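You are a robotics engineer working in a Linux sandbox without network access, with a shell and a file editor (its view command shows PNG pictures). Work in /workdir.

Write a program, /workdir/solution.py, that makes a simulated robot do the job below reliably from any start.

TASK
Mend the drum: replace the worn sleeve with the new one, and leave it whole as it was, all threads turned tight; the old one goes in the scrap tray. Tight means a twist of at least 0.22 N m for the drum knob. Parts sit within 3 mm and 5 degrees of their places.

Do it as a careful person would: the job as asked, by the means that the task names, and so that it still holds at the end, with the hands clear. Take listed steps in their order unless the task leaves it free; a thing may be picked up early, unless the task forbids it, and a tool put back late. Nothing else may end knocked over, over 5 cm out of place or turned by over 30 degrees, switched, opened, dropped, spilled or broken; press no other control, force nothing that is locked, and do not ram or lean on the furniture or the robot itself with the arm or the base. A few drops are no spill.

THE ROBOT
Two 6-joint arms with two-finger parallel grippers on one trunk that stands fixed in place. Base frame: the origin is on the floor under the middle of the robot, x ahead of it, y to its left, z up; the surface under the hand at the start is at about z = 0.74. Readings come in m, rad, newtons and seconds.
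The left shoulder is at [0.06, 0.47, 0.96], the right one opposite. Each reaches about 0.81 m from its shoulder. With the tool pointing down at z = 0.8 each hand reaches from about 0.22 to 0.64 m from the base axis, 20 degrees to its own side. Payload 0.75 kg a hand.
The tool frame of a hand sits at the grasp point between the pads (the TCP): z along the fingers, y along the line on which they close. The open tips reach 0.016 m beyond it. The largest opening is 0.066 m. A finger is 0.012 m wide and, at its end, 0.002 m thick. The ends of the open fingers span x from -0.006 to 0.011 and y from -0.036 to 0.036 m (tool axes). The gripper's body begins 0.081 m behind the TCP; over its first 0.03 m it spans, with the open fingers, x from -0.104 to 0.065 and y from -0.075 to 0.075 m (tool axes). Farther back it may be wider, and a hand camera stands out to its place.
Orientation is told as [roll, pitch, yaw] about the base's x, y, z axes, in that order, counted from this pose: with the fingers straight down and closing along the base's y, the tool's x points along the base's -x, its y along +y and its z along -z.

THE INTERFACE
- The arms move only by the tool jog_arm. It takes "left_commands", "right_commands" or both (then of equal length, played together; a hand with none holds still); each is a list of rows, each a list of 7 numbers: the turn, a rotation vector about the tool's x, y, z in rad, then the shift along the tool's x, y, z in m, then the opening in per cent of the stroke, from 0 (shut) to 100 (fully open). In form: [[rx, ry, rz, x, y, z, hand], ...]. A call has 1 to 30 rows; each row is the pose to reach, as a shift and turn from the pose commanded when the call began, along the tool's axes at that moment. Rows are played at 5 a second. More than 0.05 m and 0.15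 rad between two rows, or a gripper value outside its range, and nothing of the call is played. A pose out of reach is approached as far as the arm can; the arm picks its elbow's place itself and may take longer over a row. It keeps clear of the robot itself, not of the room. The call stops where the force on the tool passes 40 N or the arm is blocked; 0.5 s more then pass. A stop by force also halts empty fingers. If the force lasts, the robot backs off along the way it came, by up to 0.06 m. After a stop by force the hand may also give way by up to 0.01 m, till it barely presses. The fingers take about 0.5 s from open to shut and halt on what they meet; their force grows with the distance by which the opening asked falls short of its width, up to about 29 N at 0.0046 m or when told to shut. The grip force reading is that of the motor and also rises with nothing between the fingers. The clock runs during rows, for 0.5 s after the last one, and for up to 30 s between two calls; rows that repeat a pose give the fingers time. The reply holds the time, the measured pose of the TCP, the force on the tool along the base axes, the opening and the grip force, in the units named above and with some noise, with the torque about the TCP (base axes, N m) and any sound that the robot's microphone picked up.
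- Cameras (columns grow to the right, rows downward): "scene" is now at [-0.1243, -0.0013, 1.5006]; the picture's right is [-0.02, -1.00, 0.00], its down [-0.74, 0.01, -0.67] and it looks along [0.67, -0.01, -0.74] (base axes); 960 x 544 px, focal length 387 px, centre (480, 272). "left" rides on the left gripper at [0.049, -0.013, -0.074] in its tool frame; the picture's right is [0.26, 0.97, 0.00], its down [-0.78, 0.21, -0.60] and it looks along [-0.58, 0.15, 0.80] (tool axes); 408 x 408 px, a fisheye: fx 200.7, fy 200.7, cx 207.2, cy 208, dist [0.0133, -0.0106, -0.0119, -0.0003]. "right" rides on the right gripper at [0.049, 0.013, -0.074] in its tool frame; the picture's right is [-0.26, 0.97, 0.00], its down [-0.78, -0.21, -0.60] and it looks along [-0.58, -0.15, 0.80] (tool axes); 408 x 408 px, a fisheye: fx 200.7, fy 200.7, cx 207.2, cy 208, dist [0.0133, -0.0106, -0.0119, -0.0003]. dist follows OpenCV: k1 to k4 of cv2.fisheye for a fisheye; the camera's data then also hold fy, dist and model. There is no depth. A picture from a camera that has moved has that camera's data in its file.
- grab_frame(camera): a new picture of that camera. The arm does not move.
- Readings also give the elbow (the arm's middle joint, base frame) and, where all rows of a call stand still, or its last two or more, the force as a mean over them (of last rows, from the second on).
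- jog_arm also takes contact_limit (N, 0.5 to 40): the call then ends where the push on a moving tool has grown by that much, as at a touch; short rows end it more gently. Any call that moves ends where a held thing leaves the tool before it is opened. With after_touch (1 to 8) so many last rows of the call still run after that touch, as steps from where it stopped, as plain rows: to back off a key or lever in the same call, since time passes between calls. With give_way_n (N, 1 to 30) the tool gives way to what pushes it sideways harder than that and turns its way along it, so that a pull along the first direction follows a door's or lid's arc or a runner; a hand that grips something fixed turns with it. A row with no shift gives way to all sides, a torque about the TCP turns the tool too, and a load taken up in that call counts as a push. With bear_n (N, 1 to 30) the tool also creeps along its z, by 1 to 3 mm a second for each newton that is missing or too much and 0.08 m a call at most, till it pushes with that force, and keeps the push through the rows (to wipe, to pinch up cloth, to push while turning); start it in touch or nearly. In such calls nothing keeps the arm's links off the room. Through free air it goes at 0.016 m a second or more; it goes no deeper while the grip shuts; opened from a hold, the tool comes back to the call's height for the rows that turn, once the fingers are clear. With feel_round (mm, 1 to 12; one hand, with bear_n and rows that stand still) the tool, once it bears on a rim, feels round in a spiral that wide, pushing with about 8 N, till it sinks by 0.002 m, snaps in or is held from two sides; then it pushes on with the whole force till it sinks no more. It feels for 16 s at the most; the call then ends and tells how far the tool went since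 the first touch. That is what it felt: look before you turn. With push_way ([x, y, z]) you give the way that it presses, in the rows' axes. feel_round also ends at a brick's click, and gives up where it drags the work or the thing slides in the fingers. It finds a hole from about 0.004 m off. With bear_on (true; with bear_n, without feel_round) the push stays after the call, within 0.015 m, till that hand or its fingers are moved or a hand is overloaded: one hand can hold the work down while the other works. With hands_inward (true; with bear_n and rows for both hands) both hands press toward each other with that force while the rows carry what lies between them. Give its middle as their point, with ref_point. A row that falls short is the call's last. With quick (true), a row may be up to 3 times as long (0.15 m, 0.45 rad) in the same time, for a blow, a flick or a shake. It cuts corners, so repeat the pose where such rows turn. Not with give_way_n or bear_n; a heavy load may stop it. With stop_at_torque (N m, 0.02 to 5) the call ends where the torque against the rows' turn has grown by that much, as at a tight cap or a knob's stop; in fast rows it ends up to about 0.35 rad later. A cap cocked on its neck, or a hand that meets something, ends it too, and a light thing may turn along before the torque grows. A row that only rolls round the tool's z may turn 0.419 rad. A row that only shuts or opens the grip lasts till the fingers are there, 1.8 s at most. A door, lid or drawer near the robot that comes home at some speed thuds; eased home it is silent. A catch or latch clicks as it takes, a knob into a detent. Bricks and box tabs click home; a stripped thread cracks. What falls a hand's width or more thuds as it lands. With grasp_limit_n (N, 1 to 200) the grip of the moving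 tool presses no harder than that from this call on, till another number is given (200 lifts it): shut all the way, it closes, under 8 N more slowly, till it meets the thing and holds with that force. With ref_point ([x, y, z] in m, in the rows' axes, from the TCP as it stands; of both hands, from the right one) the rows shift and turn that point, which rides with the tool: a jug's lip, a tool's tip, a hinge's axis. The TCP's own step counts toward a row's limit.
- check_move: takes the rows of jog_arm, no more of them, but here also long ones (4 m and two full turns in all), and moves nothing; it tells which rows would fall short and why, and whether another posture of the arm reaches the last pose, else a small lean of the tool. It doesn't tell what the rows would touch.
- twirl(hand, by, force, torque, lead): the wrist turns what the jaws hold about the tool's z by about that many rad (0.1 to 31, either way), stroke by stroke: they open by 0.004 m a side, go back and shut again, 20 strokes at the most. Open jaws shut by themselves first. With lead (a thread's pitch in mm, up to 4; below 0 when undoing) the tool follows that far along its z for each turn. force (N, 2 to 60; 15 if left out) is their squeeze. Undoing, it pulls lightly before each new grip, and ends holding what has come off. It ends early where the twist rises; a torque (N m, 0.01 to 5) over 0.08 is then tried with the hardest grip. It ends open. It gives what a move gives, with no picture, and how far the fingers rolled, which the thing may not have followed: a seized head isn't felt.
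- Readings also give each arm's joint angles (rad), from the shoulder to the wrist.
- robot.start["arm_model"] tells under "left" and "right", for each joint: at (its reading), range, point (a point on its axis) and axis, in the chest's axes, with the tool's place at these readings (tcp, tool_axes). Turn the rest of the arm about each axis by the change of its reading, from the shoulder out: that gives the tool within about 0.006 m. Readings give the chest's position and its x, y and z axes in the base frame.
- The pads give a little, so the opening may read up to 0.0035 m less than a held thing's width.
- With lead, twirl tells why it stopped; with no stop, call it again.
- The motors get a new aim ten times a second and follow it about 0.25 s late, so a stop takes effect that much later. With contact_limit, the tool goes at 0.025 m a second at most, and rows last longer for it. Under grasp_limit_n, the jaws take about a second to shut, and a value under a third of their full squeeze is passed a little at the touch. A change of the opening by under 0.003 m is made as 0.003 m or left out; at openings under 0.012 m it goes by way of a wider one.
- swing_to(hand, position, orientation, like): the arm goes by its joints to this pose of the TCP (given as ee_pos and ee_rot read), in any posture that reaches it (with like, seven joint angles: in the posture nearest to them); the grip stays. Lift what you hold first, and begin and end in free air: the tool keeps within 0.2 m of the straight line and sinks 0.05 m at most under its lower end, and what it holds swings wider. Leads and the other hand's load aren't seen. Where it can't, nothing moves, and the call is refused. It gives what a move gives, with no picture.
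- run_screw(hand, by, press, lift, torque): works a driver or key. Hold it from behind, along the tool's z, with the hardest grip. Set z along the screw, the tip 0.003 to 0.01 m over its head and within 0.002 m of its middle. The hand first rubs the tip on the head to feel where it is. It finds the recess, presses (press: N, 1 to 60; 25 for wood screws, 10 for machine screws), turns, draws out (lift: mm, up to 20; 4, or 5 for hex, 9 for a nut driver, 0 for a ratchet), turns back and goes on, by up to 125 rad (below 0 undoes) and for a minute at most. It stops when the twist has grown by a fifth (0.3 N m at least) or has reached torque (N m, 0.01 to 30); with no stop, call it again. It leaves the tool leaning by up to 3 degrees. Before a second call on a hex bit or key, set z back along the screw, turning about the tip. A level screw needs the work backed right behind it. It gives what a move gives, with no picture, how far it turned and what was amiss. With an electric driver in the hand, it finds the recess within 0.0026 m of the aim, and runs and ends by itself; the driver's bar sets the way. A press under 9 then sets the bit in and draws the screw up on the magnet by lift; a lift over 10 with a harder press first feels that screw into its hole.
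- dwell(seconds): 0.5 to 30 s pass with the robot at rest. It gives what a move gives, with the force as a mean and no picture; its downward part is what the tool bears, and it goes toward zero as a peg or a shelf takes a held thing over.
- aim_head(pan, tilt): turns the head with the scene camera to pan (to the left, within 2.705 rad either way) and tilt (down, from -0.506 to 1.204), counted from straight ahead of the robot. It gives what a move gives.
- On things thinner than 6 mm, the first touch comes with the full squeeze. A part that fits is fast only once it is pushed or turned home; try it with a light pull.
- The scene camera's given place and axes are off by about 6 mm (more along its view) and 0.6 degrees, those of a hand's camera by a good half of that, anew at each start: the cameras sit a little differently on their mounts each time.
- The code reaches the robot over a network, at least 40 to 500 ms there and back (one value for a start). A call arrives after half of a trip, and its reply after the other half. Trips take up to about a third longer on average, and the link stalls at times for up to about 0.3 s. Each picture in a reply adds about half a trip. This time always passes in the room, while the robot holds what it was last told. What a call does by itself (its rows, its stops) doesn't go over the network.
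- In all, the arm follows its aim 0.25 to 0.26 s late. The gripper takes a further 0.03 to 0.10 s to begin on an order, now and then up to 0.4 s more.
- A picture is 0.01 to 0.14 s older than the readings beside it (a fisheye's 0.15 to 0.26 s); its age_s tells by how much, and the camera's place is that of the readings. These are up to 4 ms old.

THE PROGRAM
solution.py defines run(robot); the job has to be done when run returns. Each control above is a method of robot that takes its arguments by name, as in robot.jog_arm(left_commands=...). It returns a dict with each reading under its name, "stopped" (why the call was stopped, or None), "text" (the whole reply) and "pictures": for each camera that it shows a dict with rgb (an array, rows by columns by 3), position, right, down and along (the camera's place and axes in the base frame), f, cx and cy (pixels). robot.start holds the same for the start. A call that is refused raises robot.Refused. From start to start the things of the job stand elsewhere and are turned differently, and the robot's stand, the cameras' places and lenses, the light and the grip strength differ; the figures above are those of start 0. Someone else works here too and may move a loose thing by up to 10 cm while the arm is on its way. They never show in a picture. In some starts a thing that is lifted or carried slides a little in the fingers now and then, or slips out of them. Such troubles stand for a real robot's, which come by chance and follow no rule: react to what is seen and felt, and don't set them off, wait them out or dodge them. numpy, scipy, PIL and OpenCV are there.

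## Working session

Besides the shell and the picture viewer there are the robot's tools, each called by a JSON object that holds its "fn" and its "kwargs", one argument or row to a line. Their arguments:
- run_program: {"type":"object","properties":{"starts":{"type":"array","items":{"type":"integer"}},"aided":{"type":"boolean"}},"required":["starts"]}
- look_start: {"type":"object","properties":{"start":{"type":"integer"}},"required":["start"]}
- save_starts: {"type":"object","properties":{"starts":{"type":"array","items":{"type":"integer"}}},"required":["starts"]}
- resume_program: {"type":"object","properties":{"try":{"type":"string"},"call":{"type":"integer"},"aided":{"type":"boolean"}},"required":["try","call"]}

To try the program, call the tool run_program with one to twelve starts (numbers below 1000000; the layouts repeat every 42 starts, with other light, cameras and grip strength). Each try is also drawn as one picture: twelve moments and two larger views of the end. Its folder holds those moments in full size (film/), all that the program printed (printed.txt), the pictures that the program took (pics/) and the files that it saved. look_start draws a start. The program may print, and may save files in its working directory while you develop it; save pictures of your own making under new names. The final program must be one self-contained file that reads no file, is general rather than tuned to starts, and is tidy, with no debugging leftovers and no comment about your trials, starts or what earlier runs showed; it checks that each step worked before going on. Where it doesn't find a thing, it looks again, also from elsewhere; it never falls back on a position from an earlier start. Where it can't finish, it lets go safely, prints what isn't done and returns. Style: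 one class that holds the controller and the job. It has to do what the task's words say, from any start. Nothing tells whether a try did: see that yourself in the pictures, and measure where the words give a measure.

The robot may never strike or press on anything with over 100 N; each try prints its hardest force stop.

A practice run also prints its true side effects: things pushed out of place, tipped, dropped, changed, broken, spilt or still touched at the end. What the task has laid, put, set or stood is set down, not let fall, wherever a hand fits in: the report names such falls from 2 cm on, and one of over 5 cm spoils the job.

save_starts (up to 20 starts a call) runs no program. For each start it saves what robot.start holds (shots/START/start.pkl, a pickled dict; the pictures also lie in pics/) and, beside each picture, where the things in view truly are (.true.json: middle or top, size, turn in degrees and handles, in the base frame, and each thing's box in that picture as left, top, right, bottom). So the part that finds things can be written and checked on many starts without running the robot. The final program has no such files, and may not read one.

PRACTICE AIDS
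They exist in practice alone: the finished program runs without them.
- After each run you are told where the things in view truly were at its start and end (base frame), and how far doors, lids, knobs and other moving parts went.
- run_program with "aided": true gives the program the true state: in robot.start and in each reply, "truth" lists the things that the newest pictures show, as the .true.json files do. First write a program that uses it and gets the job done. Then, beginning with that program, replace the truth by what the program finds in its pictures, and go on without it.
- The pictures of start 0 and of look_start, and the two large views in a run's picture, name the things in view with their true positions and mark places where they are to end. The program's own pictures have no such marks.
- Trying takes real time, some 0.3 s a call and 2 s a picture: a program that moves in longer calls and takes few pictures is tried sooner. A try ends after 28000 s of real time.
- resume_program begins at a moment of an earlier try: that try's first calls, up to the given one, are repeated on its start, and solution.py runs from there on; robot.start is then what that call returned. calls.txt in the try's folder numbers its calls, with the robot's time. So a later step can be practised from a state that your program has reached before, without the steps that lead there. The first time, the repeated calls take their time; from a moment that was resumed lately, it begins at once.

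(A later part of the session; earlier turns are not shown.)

View /workdir/v/sc0.png

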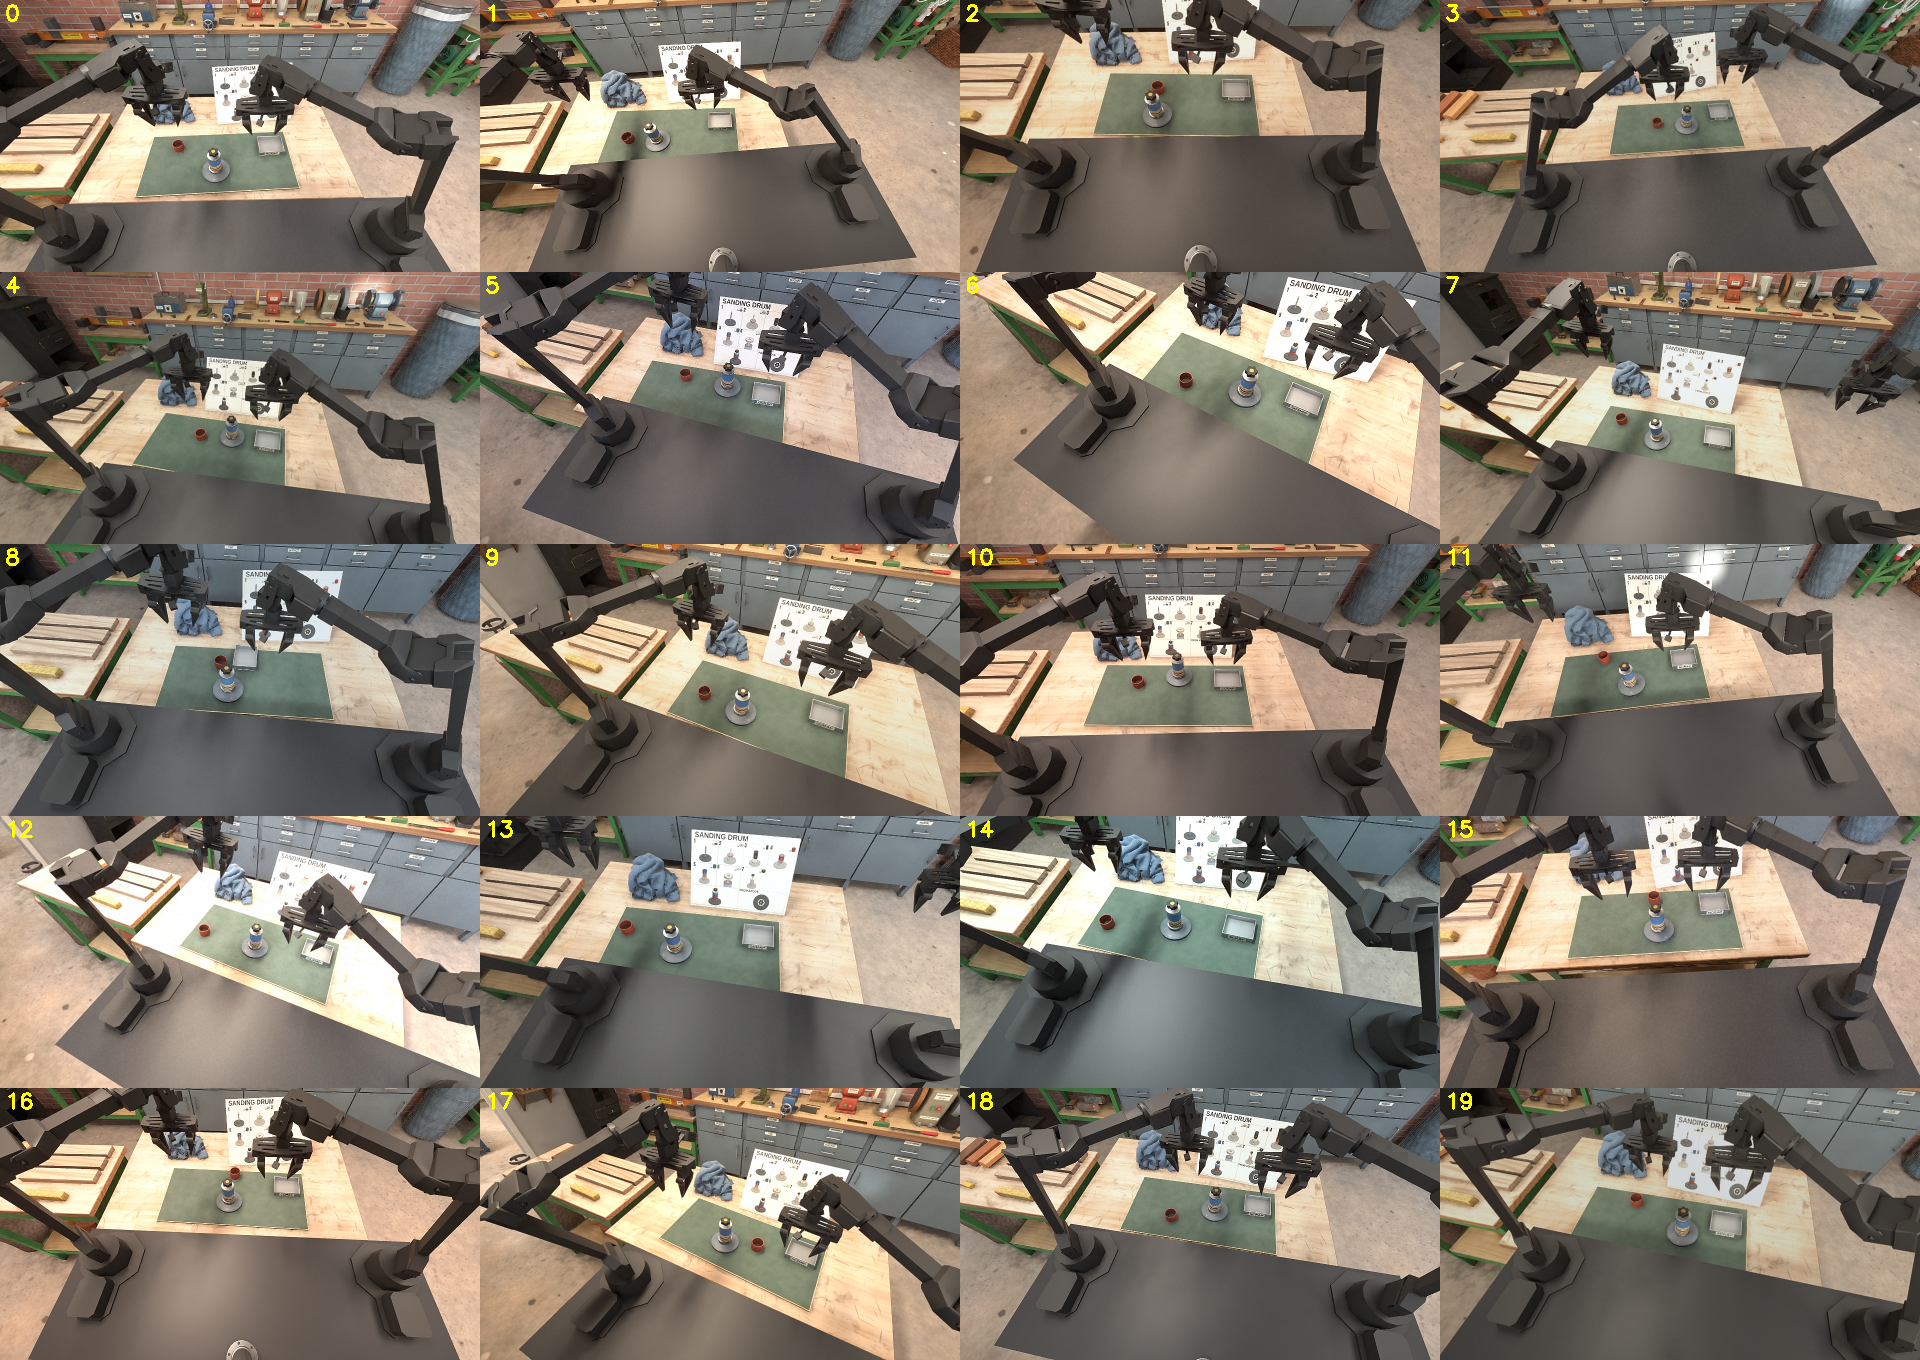

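```bash
cd /workdir; cat > /tmp/c.py <<'E'
import cv2,json,numpy as np
im=cv2.imread('shots/13/pics/000_scene.png')
a=cv2.resize(im[15:205,410:650],None,fx=5,fy=5,interpolation=cv2.INTER_CUBIC)
b=cv2.resize(im[200:295,340:430],None,fx=10,fy=10,interpolation=cv2.INTER_CUBIC)
cv2.imwrite('v/z.png',np.hstack([a,b]))
E
python3 /tmp/c.py
```

```text
(no output)
```

View /workdir/v/z.png

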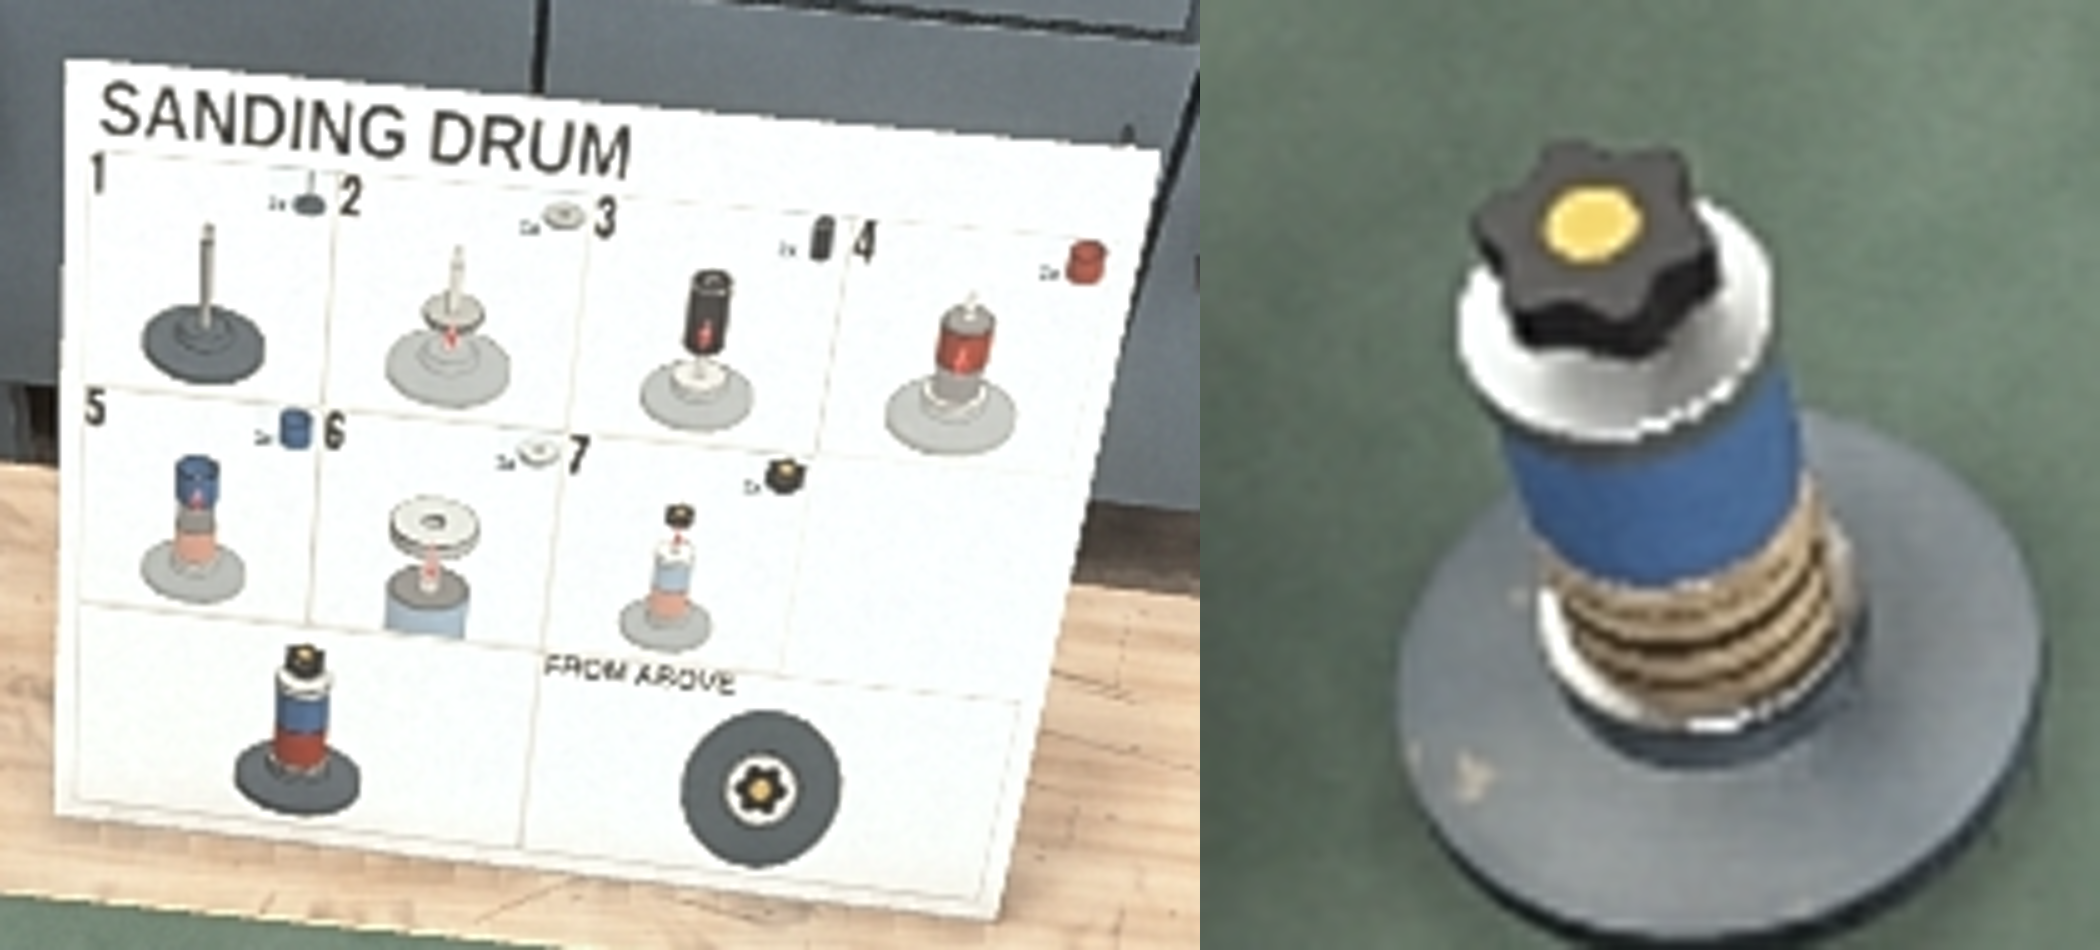

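```bash
cd /workdir; mkdir -p dev; cat > dev/lib.py <<'E'
import cv2,json,pickle,numpy as np
from scipy.spatial.transform import Rotation as Rot
def camR(p):
    R=np.array([p['right'],p['down'],p['along']],float).T
    u,_,v=np.linalg.svd(R); return u@v
def proj_c(p,X):
    X=np.atleast_2d(X)
    if 'dist' in p:
        r=np.hypot(X[:,0],X[:,1])+1e-12; th=np.arctan2(r,X[:,2]); k=p['dist']
        d=th*(1+k[0]*th**2+k[1]*th**4+k[2]*th**6+k[3]*th**8)
        return np.c_[p['cx']+p['f']*d*X[:,0]/r,p['cy']+p['fy']*d*X[:,1]/r]
    return np.c_[p['cx']+p['f']*X[:,0]/X[:,2],p['cy']+p['f']*X[:,1]/X[:,2]]
def proj(p,P):
    return proj_c(p,(np.atleast_2d(P)-np.array(p['position']))@camR(p))
def truth(s):
    T={}
    for c in ['left','right','scene']:
        for t in json.load(open(f'/workdir/shots/{s}/pics/000_{c}.true.json'))['things']:
            if 'centre' in t and (t['name'] not in T or 'size' in t): T[t['name']]=t
    return T
def start(s): return pickle.load(open(f'/workdir/shots/{s}/start.pkl','rb'))
def circle(c,r,z,n=60):
    a=np.linspace(0,2*np.pi,n,endpoint=False); return np.c_[c[0]+r*np.cos(a),c[1]+r*np.sin(a),np.full(n,z)]
def rect(t,z,n=20):
    a=np.radians(t['yaw']); u=np.array([np.cos(a),np.sin(a)]); v=np.array([-u[1],u[0]])
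    c=np.array(t['centre'][:2]); h=np.array(t['size'][:2])/2
    C=[c+i*h[0]*u+j*h[1]*v for i,j in[(1,1),(1,-1),(-1,-1),(-1,1),(1,1)]]
    P=np.vstack([np.linspace(C[i],C[i+1],n) for i in range(4)]); return np.c_[P,np.full(len(P),z)]
def load(path):
    p=json.load(open(path[:-4]+'.json')); p['rgb']=cv2.imread(path)[:,:,::-1].copy(); return p
def big(p,k=2): return cv2.resize(p['rgb'][:,:,::-1],None,fx=k,fy=k,interpolation=cv2.INTER_CUBIC)
def dots(im,uv,k=2,col=(0,255,255),r=1):
    for u,v in uv:
        if abs(u)<5000 and abs(v)<5000: cv2.circle(im,(int(round((u+.5)*k-.5)),int(round((v+.5)*k-.5))),r,col,-1)
E
cat > /tmp/c.py <<'E'
import sys; sys.path.insert(0,'/workdir/dev')
from lib import *
ims=[]
for s in [0,2,4,9,10,12]:
    d=start(s);T=truth(s);p=d['pictures']['left']; im=big(p,1.5)
    print(s,[ (c,d['pictures'][c]['f'],d['pictures'][c]['cx'],d['pictures'][c]['cy'],d['pictures'][c].get('dist')) for c in('left','right','scene')])
    c=T['drum knob']['centre']
    P=np.vstack([circle(c,.062,.76),circle(c,.008,.892,10),circle(T['new sleeve']['centre'],.0255,.788,20),rect(T['sanding drum parts board'],.75,40),rect(T['scrap tray'],.778)])
    dots(im,proj(p,P),1.5); ims.append(im)
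cv2.imwrite('v/z.png',np.vstack([np.hstack(ims[:3]),np.hstack(ims[3:])]))
E
python3 /tmp/c.py
```

```text
0 [('left', 200.7, 207.2, 208.0, array([ 0.0133, -0.0106, -0.0119, -0.0003])), ('right', 200.7, 207.2, 208.0, array([ 0.0133, -0.0106, -0.0119, -0.0003])), ('scene', 387.4, 480.0, 272.0, None)]
2 [('left', 200.7, 207.2, 208.0, array([ 0.0133, -0.0106, -0.0119, -0.0003])), ('right', 200.7, 207.2, 208.0, array([ 0.0133, -0.0106, -0.0119, -0.0003])), ('scene', 406.3, 480.0, 272.0, None)]
4 [('left', 200.7, 207.2, 208.0, array([ 0.0133, -0.0106, -0.0119, -0.0003])), ('right', 200.7, 207.2, 208.0, array([ 0.0133, -0.0106, -0.0119, -0.0003])), ('scene', 365.8, 480.0, 272.0, None)]
9 [('left', 200.7, 207.2, 208.0, array([ 0.0133, -0.0106, -0.0119, -0.0003])), ('right', 200.7, 207.2, 208.0, array([ 0.0133, -0.0106, -0.0119, -0.0003])), ('scene', 434.7, 480.0, 272.0, None)]
10 [('left', 200.7, 207.2, 208.0, array([ 0.0133, -0.0106, -0.0119, -0.0003])), ('right', 200.7, 207.2, 208.0, array([ 0.0133, -0.0106, -0.0119, -0.0003])), ('scene', 411.3, 480.0, 272.0, None)]
12 [('left', 200.7, 207.2, 208.0, array([ 0.0133, -0.0106, -0.0119, -0.0003])), ('right', 200.7, 207.2, 208.0, array([ 0.0133, -0.0106, -0.0119, -0.0003])), ('scene', 406.6, 480.0, 272.0, None)]
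```

View /workdir/v/z.png

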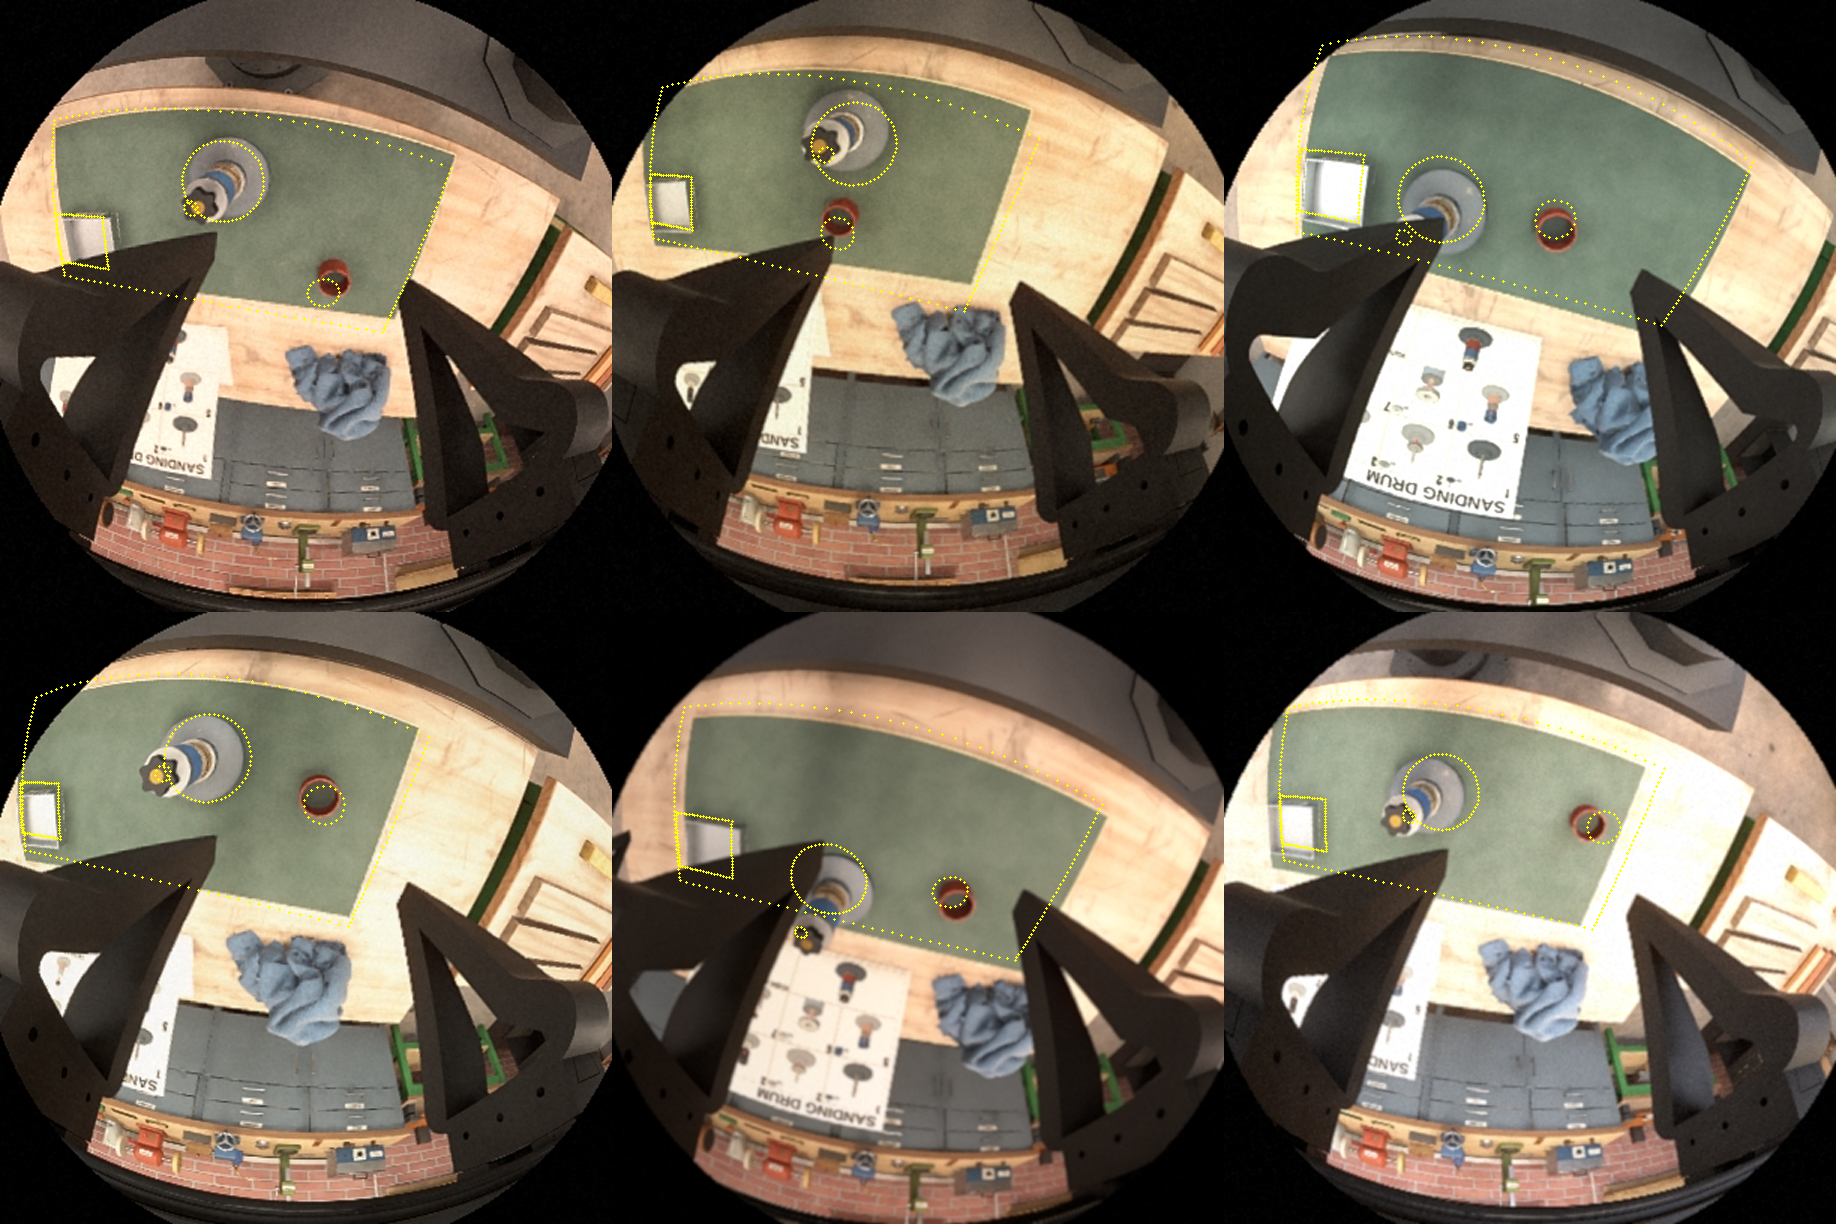

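```bash
cd /workdir; cat > solution.py <<'E'
import numpy as np, pickle
from scipy.spatial.transform import Rotation as Rot
R0=np.diag([-1.,1,-1])
def rot(rpy): return Rot.from_euler('xyz',rpy).as_matrix()@R0
class C:
    def __init__(s,robot):
        s.r=robot; s.s=robot.start; s.g={'left':100,'right':100}; s.log=[]
    def pose(s,h): return np.array(s.s[h+'_ee_pos']),rot(s.s[h+'_ee_rot'])
    def move(s,h,p,R,g=None,v=0.03,hold=0,**k):
        p0,Ra=s.pose(h); d=Ra.T@(np.array(p)-p0); w=Rot.from_matrix(Ra.T@R).as_rotvec()
        if g is not None: s.g[h]=g
        n=int(max(1,np.ceil(np.linalg.norm(d)/v),np.ceil(np.linalg.norm(w)/0.14)))
        rows=[[*(w*(i+1)/n),*(d*(i+1)/n),s.g[h]] for i in range(n)]
        rows+=[rows[-1]]*hold
        s.s=s.r.jog_arm(**{h+'_commands':[[float(x) for x in r] for r in rows]},**k)
        p1,R1=s.pose(h)
        print('move',np.round(np.array(p)-p0,4),'err mm',np.round((p1-p)*1e3,1),'deg',np.round(np.degrees(Rot.from_matrix(R1@R.T).as_rotvec()),2),'F',s.s[h+'_wrist_force'],s.s['stopped'],list(s.s.get('pictures',{})),s.s['time'])
    def pic(s,h,tag=''):
        r=s.r.grab_frame(camera=h); r['tag']=tag; r['prev']={k:v for k,v in s.s.items() if k!='pictures'}; s.log.append(r); return r
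def run(robot):
    c=C(robot); T={t['name']:t for t in robot.start['truth'] if 'centre' in t}
    k=np.array(T['drum knob']['centre']); h='left'
    for z in (1.02,):
        for i in range(4): c.move(h,[k[0],k[1],z],R0)
    print(c.s['text']); print(c.s.keys())
    r=c.pic(h); print(r['text']); print(r.keys())
    for g in (80,60,40,20,0,100):
        c.move(h,*c.pose(h),g=g); print(c.s['left_width'],c.s['left_grasp_force']); c.pic(h,'g')
    for z in (0.97,0.935):
        for i in range(3): c.move(h,[k[0],k[1],z],R0)
        c.pic(h)
    for yaw in (0.6,1.2,0.6,0,-0.6,-1.2,-1.8,-1.2,-0.6,0):
        for i in range(2): c.move(h,[k[0],k[1],0.94],rot([0,0,yaw]))
        print(c.s['left_joint angles'])
        c.pic(h)
    for ax in range(3):
        for sg in (1,1,1,1,1,-1,-1,-1,-1,-1,-1,-1):
            p,R=c.pose(h); p[ax]+=sg*0.001; c.move(h,p,R)
    for z in (0.96,):
        for dx,dy in((-0.05,0),(0,0.05),(0.05,0),(0,-0.05)):
            c.move(h,[k[0]+dx,k[1]+dy,z],R0,hold=2); c.pic(h)
    pickle.dump(c.log,open('log.pkl','wb'))
E
```

```text
(no output)
```

{"fn": "run_program", "kwargs": {
  "starts": [0],
  "aided": true
}}

```text
start 0: the program ran to its end; ended at 86 s after 99 calls; force stops 0; side effects: none; picture: runs/003_start0/film.png
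truly, at the start (base frame, m): drum setting post middle [0.355, 0.092, 0.816], turned -106.0 degrees; wide steel flange middle [0.355, 0.092, 0.779], turned -106.0 degrees; new sleeve middle [0.487, 0.281, 0.769], turned -104.0 degrees; blue fine sleeve middle [0.355, 0.092, 0.839], turned -106.0 degrees; thick alloy flange middle [0.355, 0.092, 0.864], turned -106.0 degrees; drum knob middle [0.355, 0.092, 0.88], turned -106.0 degrees; worn sleeve middle [0.355, 0.092, 0.801], turned -106.0 degrees; scrap tray top [0.486, -0.165, 0.754], turned -88.0 degrees; scrap tray middle [0.486, -0.165, 0.764], turned -88.0 degrees; sanding drum parts board middle [0.416, 0.082, 0.745], turned -88.0 degrees
truly, at the end (base frame, m): drum setting post middle [0.355, 0.092, 0.816], turned -106.0 degrees; wide steel flange middle [0.355, 0.092, 0.779], turned -106.0 degrees; new sleeve middle [0.487, 0.281, 0.769], turned -104.0 degrees; blue fine sleeve middle [0.355, 0.092, 0.839], turned -106.0 degrees; thick alloy flange middle [0.355, 0.092, 0.864], turned -106.0 degrees; drum knob middle [0.355, 0.092, 0.88], turned -106.0 degrees; worn sleeve middle [0.355, 0.092, 0.801], turned -106.0 degrees; scrap tray top [0.486, -0.165, 0.754], turned -88.0 degrees; sanding drum parts board middle [0.416, 0.082, 0.745], turned -88.0 degrees; scrap tray middle [0.486, -0.165, 0.764], turned -88.0 degrees
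[0.    0.001 0.   ] err mm [-1.   0.3 -2.3] deg [ 0.17  0.23 -0.  ] F [10.9, -15.0, 2.9] None [] 62.0
move [ 0.    -0.001  0.   ] err mm [ 0.   1.1 -0.1] deg [0. 0. 0.] F [6.7, -10.3, 1.6] None [] 62.9
move [ 0.    -0.001  0.   ] err mm [0. 1. 0.] deg [0. 0. 0.] F [3.3, -3.8, -1.0] None [] 63.8
move [ 0.    -0.001  0.   ] err mm [0.  0.9 0.1] deg [0. 0. 0.] F [-2.4, 3.0, -3.2] None [] 64.6
move [ 0.    -0.001  0.   ] err mm [0. 1. 0.] deg [0. 0. 0.] F [-6.5, 10.0, -6.0] None [] 65.5
move [ 0.    -0.001  0.   ] err mm [0.3 0.1 1.2] deg [-0.17 -0.23  0.  ] F [-8.2, 11.5, -5.4] None [] 66.4
move [ 0.    -0.001  0.   ] err mm [ 0.4 -0.3  1.2] deg [-0.11 -0.06  0.  ] F [-8.9, 12.5, -5.3] None [] 67.2
move [ 0.    -0.001  0.   ] err mm [0.  1.  0.1] deg [0. 0. 0.] F [-9.4, 14.6, -6.0] None [] 68.1
move [0.    0.    0.001] err mm [-0.2 -0.8  0.8] deg [-0.11 -0.    0.  ] F [-9.0, 13.0, -5.0] None [] 69.0
move [0.    0.    0.001] err mm [-0.5  0.  -0.9] deg [ 0.11  0.06 -0.  ] F [-9.7, 13.2, -6.7] None [] 69.9
move [0.    0.    0.001] err mm [ 0.  -0.3  0.4] deg [ 0.   -0.11 -0.  ] F [-9.4, 12.8, -5.3] None [] 70.7
move [0.    0.    0.001] err mm [ 0.5 -0.4 -0.2] deg [0. 0. 0.] F [-9.3, 13.0, -6.2] None [] 71.6
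move [0.    0.    0.001] err mm [ 0.2 -0.4  0.9] deg [-0.11  0.06  0.  ] F [-10.9, 13.6, -5.3] None [] 72.5
move [ 0.     0.    -0.001] err mm [0.  0.  1.1] deg [0. 0. 0.] F [-3.1, 6.2, -2.2] None [] 73.3
move [ 0.     0.    -0.001] err mm [0. 0. 1.] deg [0. 0. 0.] F [-1.8, 3.0, 0.7] None [] 74.2
move [ 0.     0.    -0.001] err mm [ 0.2 -0.2  1. ] deg [-0.11 -0.12  0.  ] F [-0.5, 0.5, 2.6] None [] 75.1
move [ 0.     0.    -0.001] err mm [ 0.5 -0.8  1.1] deg [-0.11 -0.12  0.  ] F [4.5, -4.6, 3.7] None [] 76.0
move [ 0.     0.    -0.001] err mm [ 0.1 -0.2  1. ] deg [-0.06 -0.11  0.  ] F [2.0, -1.5, 4.0] None [] 76.8
move [ 0.     0.    -0.001] err mm [ 0.3 -0.3  0.1] deg [-0.11 -0.06  0.  ] F [5.4, -6.1, 5.9] None [] 77.7
move [ 0.     0.    -0.001] err mm [0.  0.  0.8] deg [0. 0. 0.] F [4.1, -5.2, 5.2] None [] 78.6
move [-0.0486  0.0011  0.0235] err mm [  0.7  -1.3 -15.6] deg [1.43 0.69 0.11] F [12.3, -18.3, -0.1] None [] 80.0
move [0.0493 0.0513 0.0156] err mm [-2.3  0.1  0.6] deg [-0.11  0.4  -0.23] F [14.3, -17.0, 1.8] None [] 82.0
move [ 0.0523 -0.0501 -0.0006] err mm [-0.8  1.4 14.4] deg [-1.2  -0.98  0.1 ] F [-17.5, 18.4, -7.5] None [] 83.9
move [-0.0492 -0.0514 -0.0144] err mm [ 2.6  2.4 -1.7] deg [-0.11  0.    0.  ] F [-15.1, 22.9, -7.2] None [] 85.8
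```

```bash
cd /workdir; ls runs/003_start0 runs/003_start0/pics | head -40; head -c 12000 runs/003_start0/printed.txt; head -5 runs/003_start0/calls.txt
```

```text
runs/003_start0:
calls.txt
film
film.png
log.pkl
pics
printed.txt
solution.py

runs/003_start0/pics:
000_left.json
000_left.png
000_right.json
000_right.png
000_scene.json
000_scene.png
005_left.json
005_left.png
008_left.json
008_left.png
010_left.json
010_left.png
012_left.json
012_left.png
014_left.json
014_left.png
017_left.json
017_left.png
019_left.json
019_left.png
023_left.json
023_left.png
028_left.json
028_left.png
031_left.json
031_left.png
035_left.json
035_left.png
038_left.json
038_left.png
move [ 0.0651 -0.113  -0.099 ] err mm [-2.4  3.5  2.4] deg [ 0.4   0.17 -0.  ] F [-14.2, 17.5, -7.3] None [] 1.8
move [ 0.0024 -0.0035 -0.0024] err mm [ 0.5 -0.5 -0.1] deg [ 0.   -0.11  0.11] F [-13.9, 17.7, -6.4] None [] 2.7
move [-0.0005  0.0005  0.0001] err mm [ 0.9 -0.9 -0.5] deg [-0.23 -0.23  0.11] F [-6.9, 9.9, -1.5] None [] 3.6
move [-0.0009  0.0009  0.0005] err mm [ 1.  -1.  -0.5] deg [-0.23 -0.23  0.11] F [-3.6, 5.7, -1.9] None [] 4.4
time: 4.4
left_ee_pos: [0.356, 0.091, 1.0195]
left_ee_rot: [-0.004, -0.004, 0.002]
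left_wrist_force: [-3.6, 5.7, -1.9]
left_torque: [0.25, 0.06, 0.02]
left_width: 0.0661
left_grasp_force: 0.2
left_joint angles: [0.908, 0.435, 0.0, 1.096, 0.0, 1.607, 0.908]
left_elbow: [0.171, 0.3281, 1.2071]
right_ee_pos: [0.2791, -0.0796, 1.0862]
right_ee_rot: [-0.01, 0.007, 0.002]
right_wrist_force: [-6.0, -8.0, -7.1]
right_torque: [0.28, -0.19, -0.01]
right_width: 0.0661
right_grasp_force: 0.0
right_joint angles: [1.058, 0.344, 0.0, 1.014, 0.002, 1.798, 1.056]
right_elbow: [0.1371, -0.333, 1.222]
left joints allow a turn about the tool's z of: [3.84, -2.094]
chest position: [-0.0001, -0.0, 0.96]
chest axes: [[1.0, 0.0, 0.0], [0.0, 1.0, 0.0], [0.0, 0.0, 1.0]]
head pan, tilt: [-0.016, 0.838]
dict_keys(['stopped', 'text', 'time', 'left_ee_pos', 'left_ee_rot', 'left_wrist_force', 'left_torque', 'left_width', 'left_grasp_force', 'left_joint angles', 'left_elbow', 'right_ee_pos', 'right_ee_rot', 'right_wrist_force', 'right_torque', 'right_width', 'right_grasp_force', 'right_joint angles', 'right_elbow', "left joints allow a turn about the tool's z of", 'chest position', 'chest axes', 'head pan, tilt', 'truth', 'pictures'])
taken
dict_keys(['stopped', 'text', 'taken', 'truth', 'pictures', 'tag', 'prev'])
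move [0. 0. 0.] err mm [-0.3  0.   0.5] deg [ 0.11  0.17 -0.23] F [-1.1, 2.1, 1.2] None [] 5.8
0.0528 0.1
move [0. 0. 0.] err mm [-0.2 -0.3  0. ] deg [-0.11  0.06 -0.  ] F [-1.6, 2.8, 1.3] None [] 7.1
0.0399 0.1
move [0. 0. 0.] err mm [-0.2  0.2  0.1] deg [0. 0. 0.] F [-13.6, 16.9, -8.4] None [] 8.4
0.0259 0.0
move [0. 0. 0.] err mm [-0.2  0.   0.1] deg [ 0.06  0.11 -0.  ] F [-7.6, 10.1, -2.0] None [] 9.8
0.0129 0.0
move [0. 0. 0.] err mm [-0.2  0.3  0.1] deg [ 0.06 -0.   -0.  ] F [-14.2, 17.5, -8.3] None [] 11.1
0.0 22.7
move [0. 0. 0.] err mm [ 0.9 -1.6 -0.8] deg [-0.17  0.    0.  ] F [5.4, -6.9, 7.2] None [] 12.6
0.0661 0.0
move [-0.0008  0.0024 -0.0495] err mm [-0.2 -1.2  4.3] deg [-0.29  0.11 -0.11] F [3.2, -5.3, 6.3] None [] 14.0
move [ 0.0002  0.0012 -0.0043] err mm [1.7 0.3 0.7] deg [-0.   -0.52 -0.11] F [4.5, -4.4, 6.8] None [] 14.8
move [-0.0017 -0.0003 -0.0007] err mm [ 0.5  0.5 -1.1] deg [-0.   -0.29 -0.11] F [5.2, -4.2, 6.7] None [] 15.7
move [-0.0005 -0.0005 -0.0339] err mm [ 0.3 -0.4  1.9] deg [-0.23 -0.17  0.17] F [2.0, -2.7, 7.1] None [] 17.0
move [-0.0003  0.0004 -0.0019] err mm [-0.8 -0.3 -1.5] deg [0.11 0.29 0.17] F [-3.5, 3.8, 2.0] None [] 17.9
move [0.0008 0.0003 0.0015] err mm [-0.8 -0.2 -1.9] deg [ 0.11  0.4  -0.11] F [4.1, -7.0, 6.0] None [] 18.8
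move [0.0008 0.0002 0.0069] err mm [-1.4  2.6 -6.9] deg [ 0.96  0.52 -0.29] F [-5.5, 7.1, -2.6] None [] 20.8
move [ 0.0014 -0.0026  0.0069] err mm [-0.3  1.  -4.6] deg [0.51 0.28 0.  ] F [-7.6, 9.9, -7.0] None [] 21.7
[0.908, 0.466, 0.0, 1.326, -0.002, 1.36, 1.508]
move [ 0.0003 -0.001   0.0046] err mm [-0.2 -0.5 -3.4] deg [ 0.25  0.33 -0.06] F [-2.5, 2.3, -5.0] None [] 23.6
move [0.0002 0.0005 0.0034] err mm [ 0.   0.2 -3.1] deg [0.41 0.27 0.06] F [2.5, -2.4, -6.0] None [] 24.5
[0.908, 0.466, 0.0, 1.321, 0.0, 1.361, 2.108]
move [ 0.     -0.0002  0.0031] err mm [ 1.  -1.1  0.4] deg [-0.33 -0.23  0.34] F [12.5, -17.8, 0.4] None [] 26.4
move [-0.001   0.0011 -0.0004] err mm [ 0.8 -0.8  0.8] deg [-0.43 -0.29  0.11] F [15.4, -19.2, 1.8] None [] 27.3
[0.908, 0.456, 0.0, 1.325, 0.002, 1.353, 1.51]
move [-0.0008  0.0008 -0.0008] err mm [-1.  1.  1.] deg [0.23 0.17 0.11] F [2.3, -4.9, -4.6] None [] 29.2
move [ 0.001 -0.001 -0.001] err mm [-1.   1.   1.1] deg [ 0.23  0.17 -0.11] F [-4.0, 5.4, -6.8] None [] 30.1
[0.908, 0.456, 0.0, 1.325, 0.002, 1.367, 0.906]
move [ 0.001  -0.001  -0.0011] err mm [ 0.5 -0.8  1.3] deg [-0.46 -0.17  0.11] F [2.4, -3.8, -3.7] None [] 32.0
move [-0.0005  0.0008 -0.0013] err mm [ 0.7 -0.6  1.3] deg [-0.48 -0.3  -0.  ] F [4.1, -5.9, -1.6] None [] 32.9
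[0.908, 0.456, 0.0, 1.325, 0.0, 1.353, 0.305]
move [-0.0007  0.0006 -0.0013] err mm [0.  1.1 1.7] deg [ 0.15 -0.07  0.11] F [4.2, -3.6, 0.1] None [] 34.9
move [ 0.     -0.0011 -0.0017] err mm [0.3 0.6 1.8] deg [ 0.08 -0.21 -0.34] F [-3.5, 4.8, -2.9] None [] 35.7
[0.908, 0.456, 0.0, 1.323, -0.003, 1.363, -0.298]
move [-0.0003 -0.0006 -0.0018] err mm [-0.9  0.2  2.2] deg [-0.14  0.15  0.23] F [-2.0, 3.1, -0.2] None [] 37.7
move [ 0.0009 -0.0002 -0.0022] err mm [0.9 0.1 2.3] deg [-0.07 -0.28 -0.06] F [-3.2, 3.5, 0.5] None [] 38.5
[0.908, 0.456, 0.0, 1.321, -0.003, 1.361, -0.894]
move [-0.0009 -0.0001 -0.0023] err mm [ 0.9 -1.1  2.1] deg [-0.45 -0.42 -0.34] F [-0.1, 1.5, 2.3] None [] 40.5
move [-0.0009  0.0011 -0.0021] err mm [ 0.4 -1.3  2.1] deg [-0.53 -0.21  0.06] F [-3.1, 3.0, 1.3] None [] 41.3
[0.908, 0.456, 0.0, 1.321, 0.002, 1.356, -0.293]
move [-0.0004  0.0013 -0.0021] err mm [-0.6  0.2  0.7] deg [ 0.13  0.19 -0.23] F [-4.4, 7.3, 1.3] None [] 43.3
move [ 0.0006 -0.0002 -0.0007] err mm [-0.5  0.   0.7] deg [-0.03  0.16  0.29] F [2.4, -3.2, 5.4] None [] 44.1
[0.908, 0.459, 0.0, 1.321, 0.002, 1.365, 0.312]
move [ 0.0005  0.     -0.0007] err mm [ 0.3 -0.6 -0.1] deg [-0.11 -0.11 -0.4 ] F [0.9, -1.1, 3.7] None [] 46.1
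move [-0.0003  0.0006  0.0001] err mm [ 0.4 -0.4 -0.4] deg [-0.06 -0.17  0.23] F [-2.0, 1.4, 2.8] None [] 47.0
[0.908, 0.459, 0.0, 1.325, -0.002, 1.356, 0.911]
move [0.001 0.    0.   ] err mm [-1.  -0.1  0. ] deg [0. 0. 0.] F [-2.7, 2.4, 2.6] None [] 48.1
move [0.001 0.    0.   ] err mm [-0.6  0.3  0. ] deg [-0.    0.06  0.06] F [-5.9, 8.2, -0.7] None [] 49.0
move [0.001 0.    0.   ] err mm [-0.4  0.6 -0.1] deg [0. 0. 0.] F [-6.8, 8.2, 0.4] None [] 49.8
move [0.001 0.    0.   ] err mm [-0.1  1.1 -0.8] deg [0.17 0.12 0.11] F [-10.0, 11.8, -3.5] None [] 50.7
move [0.001 0.    0.   ] err mm [-0.9  0.4 -0.7] deg [ 0.06  0.11 -0.  ] F [-12.4, 15.6, -2.8] None [] 51.6
move [-0.001  0.     0.   ] err mm [ 1.3 -0.2 -1. ] deg [ 0.11  0.   -0.  ] F [-10.3, 11.9, -1.6] None [] 52.4
move [-0.001  0.     0.   ] err mm [ 0.9  0.  -0.1] deg [0. 0. 0.] F [-0.4, 2.3, 2.6] None [] 53.3
move [-0.001  0.     0.   ] err mm [1. 0. 0.] deg [0. 0. 0.] F [-0.1, 2.4, 0.8] None [] 54.2
move [-0.001  0.     0.   ] err mm [ 0.3 -0.6 -0.1] deg [0. 0. 0.] F [4.4, -2.7, 4.0] None [] 55.1
move [-0.001  0.     0.   ] err mm [-0.2 -0.6  0.1] deg [0. 0. 0.] F [3.2, -3.9, 4.1] None [] 55.9
move [-0.001  0.     0.   ] err mm [ 0.5 -0.4  0. ] deg [0. 0. 0.] F [4.7, -4.7, 5.2] None [] 56.8
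move [-0.001  0.     0.   ] err mm [ 0.7  0.5 -0.6] deg [ 0.11  0.06 -0.  ] F [7.3, -7.0, 6.1] None [] 57.7
move [0.    0.001 0.   ] err mm [-0.8 -0.4 -1.1] deg [ 0.11  0.12 -0.  ] F [6.8, -7.9, 4.8] None [] 58.5
move [0.    0.001 0.   ] err mm [-0.5  0.1 -1.9] deg [ 0.17  0.12 -0.  ] F [7.8, -11.0, 4.2] None [] 59.4
move [0.    0.001 0.   ] err mm [-0.8 -0.1 -2. ] deg [ 0.23  0.17 -0.  ] F [9.5, -11.2, 3.6] None [] 60.3
move [0.    0.001 0.   ] err mm [ 0.  -1.  -0.1] deg [0. 0. 0.] F [10.0, -11.6, 4.5] None [] 61.1
move [0.    0.001 0.   ] err mm [-1.   0.3 -2.3] deg [ 0.17  0.23 -0.  ] F [10.9, -15.0, 2.9] None [] 62.0
move [ 0.    -0.001  0.   ] err mm [ 0.   1.1 -0.1] deg [0. 0. 0.] F [6.7, -10.3, 1.6] None [] 62.9
move [ 0.    -0.001  0.   ] err mm [0. 1. 0.] deg [0. 0. 0.] F [3.3, -3.8, -1.0] None [] 63.8
move [ 0.    -0.001  0.   ] err mm [0.  0.9 0.1] deg [0. 0. 0.] F [-2.4, 3.0, -3.2] None [] 64.6
move [ 0.    -0.001  0.   ] err mm [0. 1. 0.] deg [0. 0. 0.] F [-6.5, 10.0, -6.0] None [] 65.5
move [ 0.    -0.001  0.   ] err mm [0.3 0.1 1.2] deg [-0.17 -0.23  0.  ] F [-8.2, 11.5, -5.4] None [] 66.4
move [ 0.    -0.001  0.   ] err mm [ 0.4 -0.3  1.2] deg [-0.11 -0.06  0.  ] F [-8.9, 12.5, -5.3] None [] 67.2
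move [ 0.    -0.001  0.   ] err mm [0.  1.  0.1] deg [0. 0. 0.] F [-9.4, 14.6, -6.0] None [] 68.1
move [0.    0.    0.001] err mm [-0.2 -0.8  0.8] deg [-0.11 -0.    0.  ] F [-9.0, 13.0, -5.0] None [] 69.0
move [0.    0.    0.001] err mm [-0.5  0.  -0.9] deg [ 0.11  0.06 -0.  ] F [-9.7, 13.2, -6.7] None [] 69.9
move [0.    0.    0.001] err mm [ 0.  -0.3  0.4] deg [ 0.   -0.11 -0.  ] F [-9.4, 12.8, -5.3] None [] 70.7
move [0.    0.    0.001] err mm [ 0.5 -0.4 -0.2] deg [0. 0. 0.] F [-9.3, 13.0, -6.2] None [] 71.6
move [0.    0.    0.001] err mm [ 0.2 -0.4  0.9] deg [-0.11  0.06  0.  ] F [-10.9, 13.6, -5.3] None [] 72.5
move [ 0.     0.    -0.001] err mm [0.  0.  1.1] deg [0. 0. 0.] F [-3.1, 6.2, -2.2] None [] 73.3
move [ 0.     0.    -0.001] err mm [0. 0. 1.] deg [0. 0. 0.] F [-1.8, 3.0, 0.7] None [] 74.2
move [ 0.     0.    -0.001] err mm [ 0.2 -0.2  1. ] deg [-0.11 -0.12  0.  ] F [-0.5, 0.5, 2.6] None [] 75.1
move [ 0.     0.    -0.001] err mm [ 0.5 -0.8  1.1] deg [-0.11 -0.12  0.  ] F [4.5, -4.6, 3.7] None [] 76.0
move [ 0.     0.    -0.001] err mm [ 0.1 -0.2  1. ] deg [-0.06 -0.11  0.  ] F [2.0, -1.5, 4.0] None [] 76.8
move [ 0.     0.    -0.001] err mm [ 0.3 -0.3  0.1] deg [-0.11 -0.06  0.  ] F [5.4, -6.1, 5.9] None [] 77.7
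move [ 0.     0.    -0.001] err mm [0.  0.  0.8] deg [0. 0. 0.] F [4.1, -5.2, 5.2] None [] 78.6
move [-0.0486  0.0011  0.0235] err mm [  0.7  -1.3 -15.6] deg [1.43 0.69 0.11] F [12.3, -18.3, -0.1] None [] 80.0
move [0.0493 0.0513 0.0156] err mm [-2.3  0.1  0.6] deg [-0.11  0.4  -0.23] F [14.3, -17.0, 1.8] None [] 82.0
move [ 0.0523 -0.0501 -0.0006] err mm [-0.8  1.4 14.4] deg [-1.2  -0.98  0.1 ] F [-17.5, 18.4, -7.5] None [] 83.9
move [-0.0492 -0.0514 -0.0144] err mm [ 2.6  2.4 -1.7] deg [-0.11  0.    0.  ] F [-15.1, 22.9, -7.2] None [] 85.8
1 1.8 s jog_arm
2 2.7 s jog_arm
3 3.6 s jog_arm
4 4.4 s jog_arm
5 4.6 s grab_frame
```

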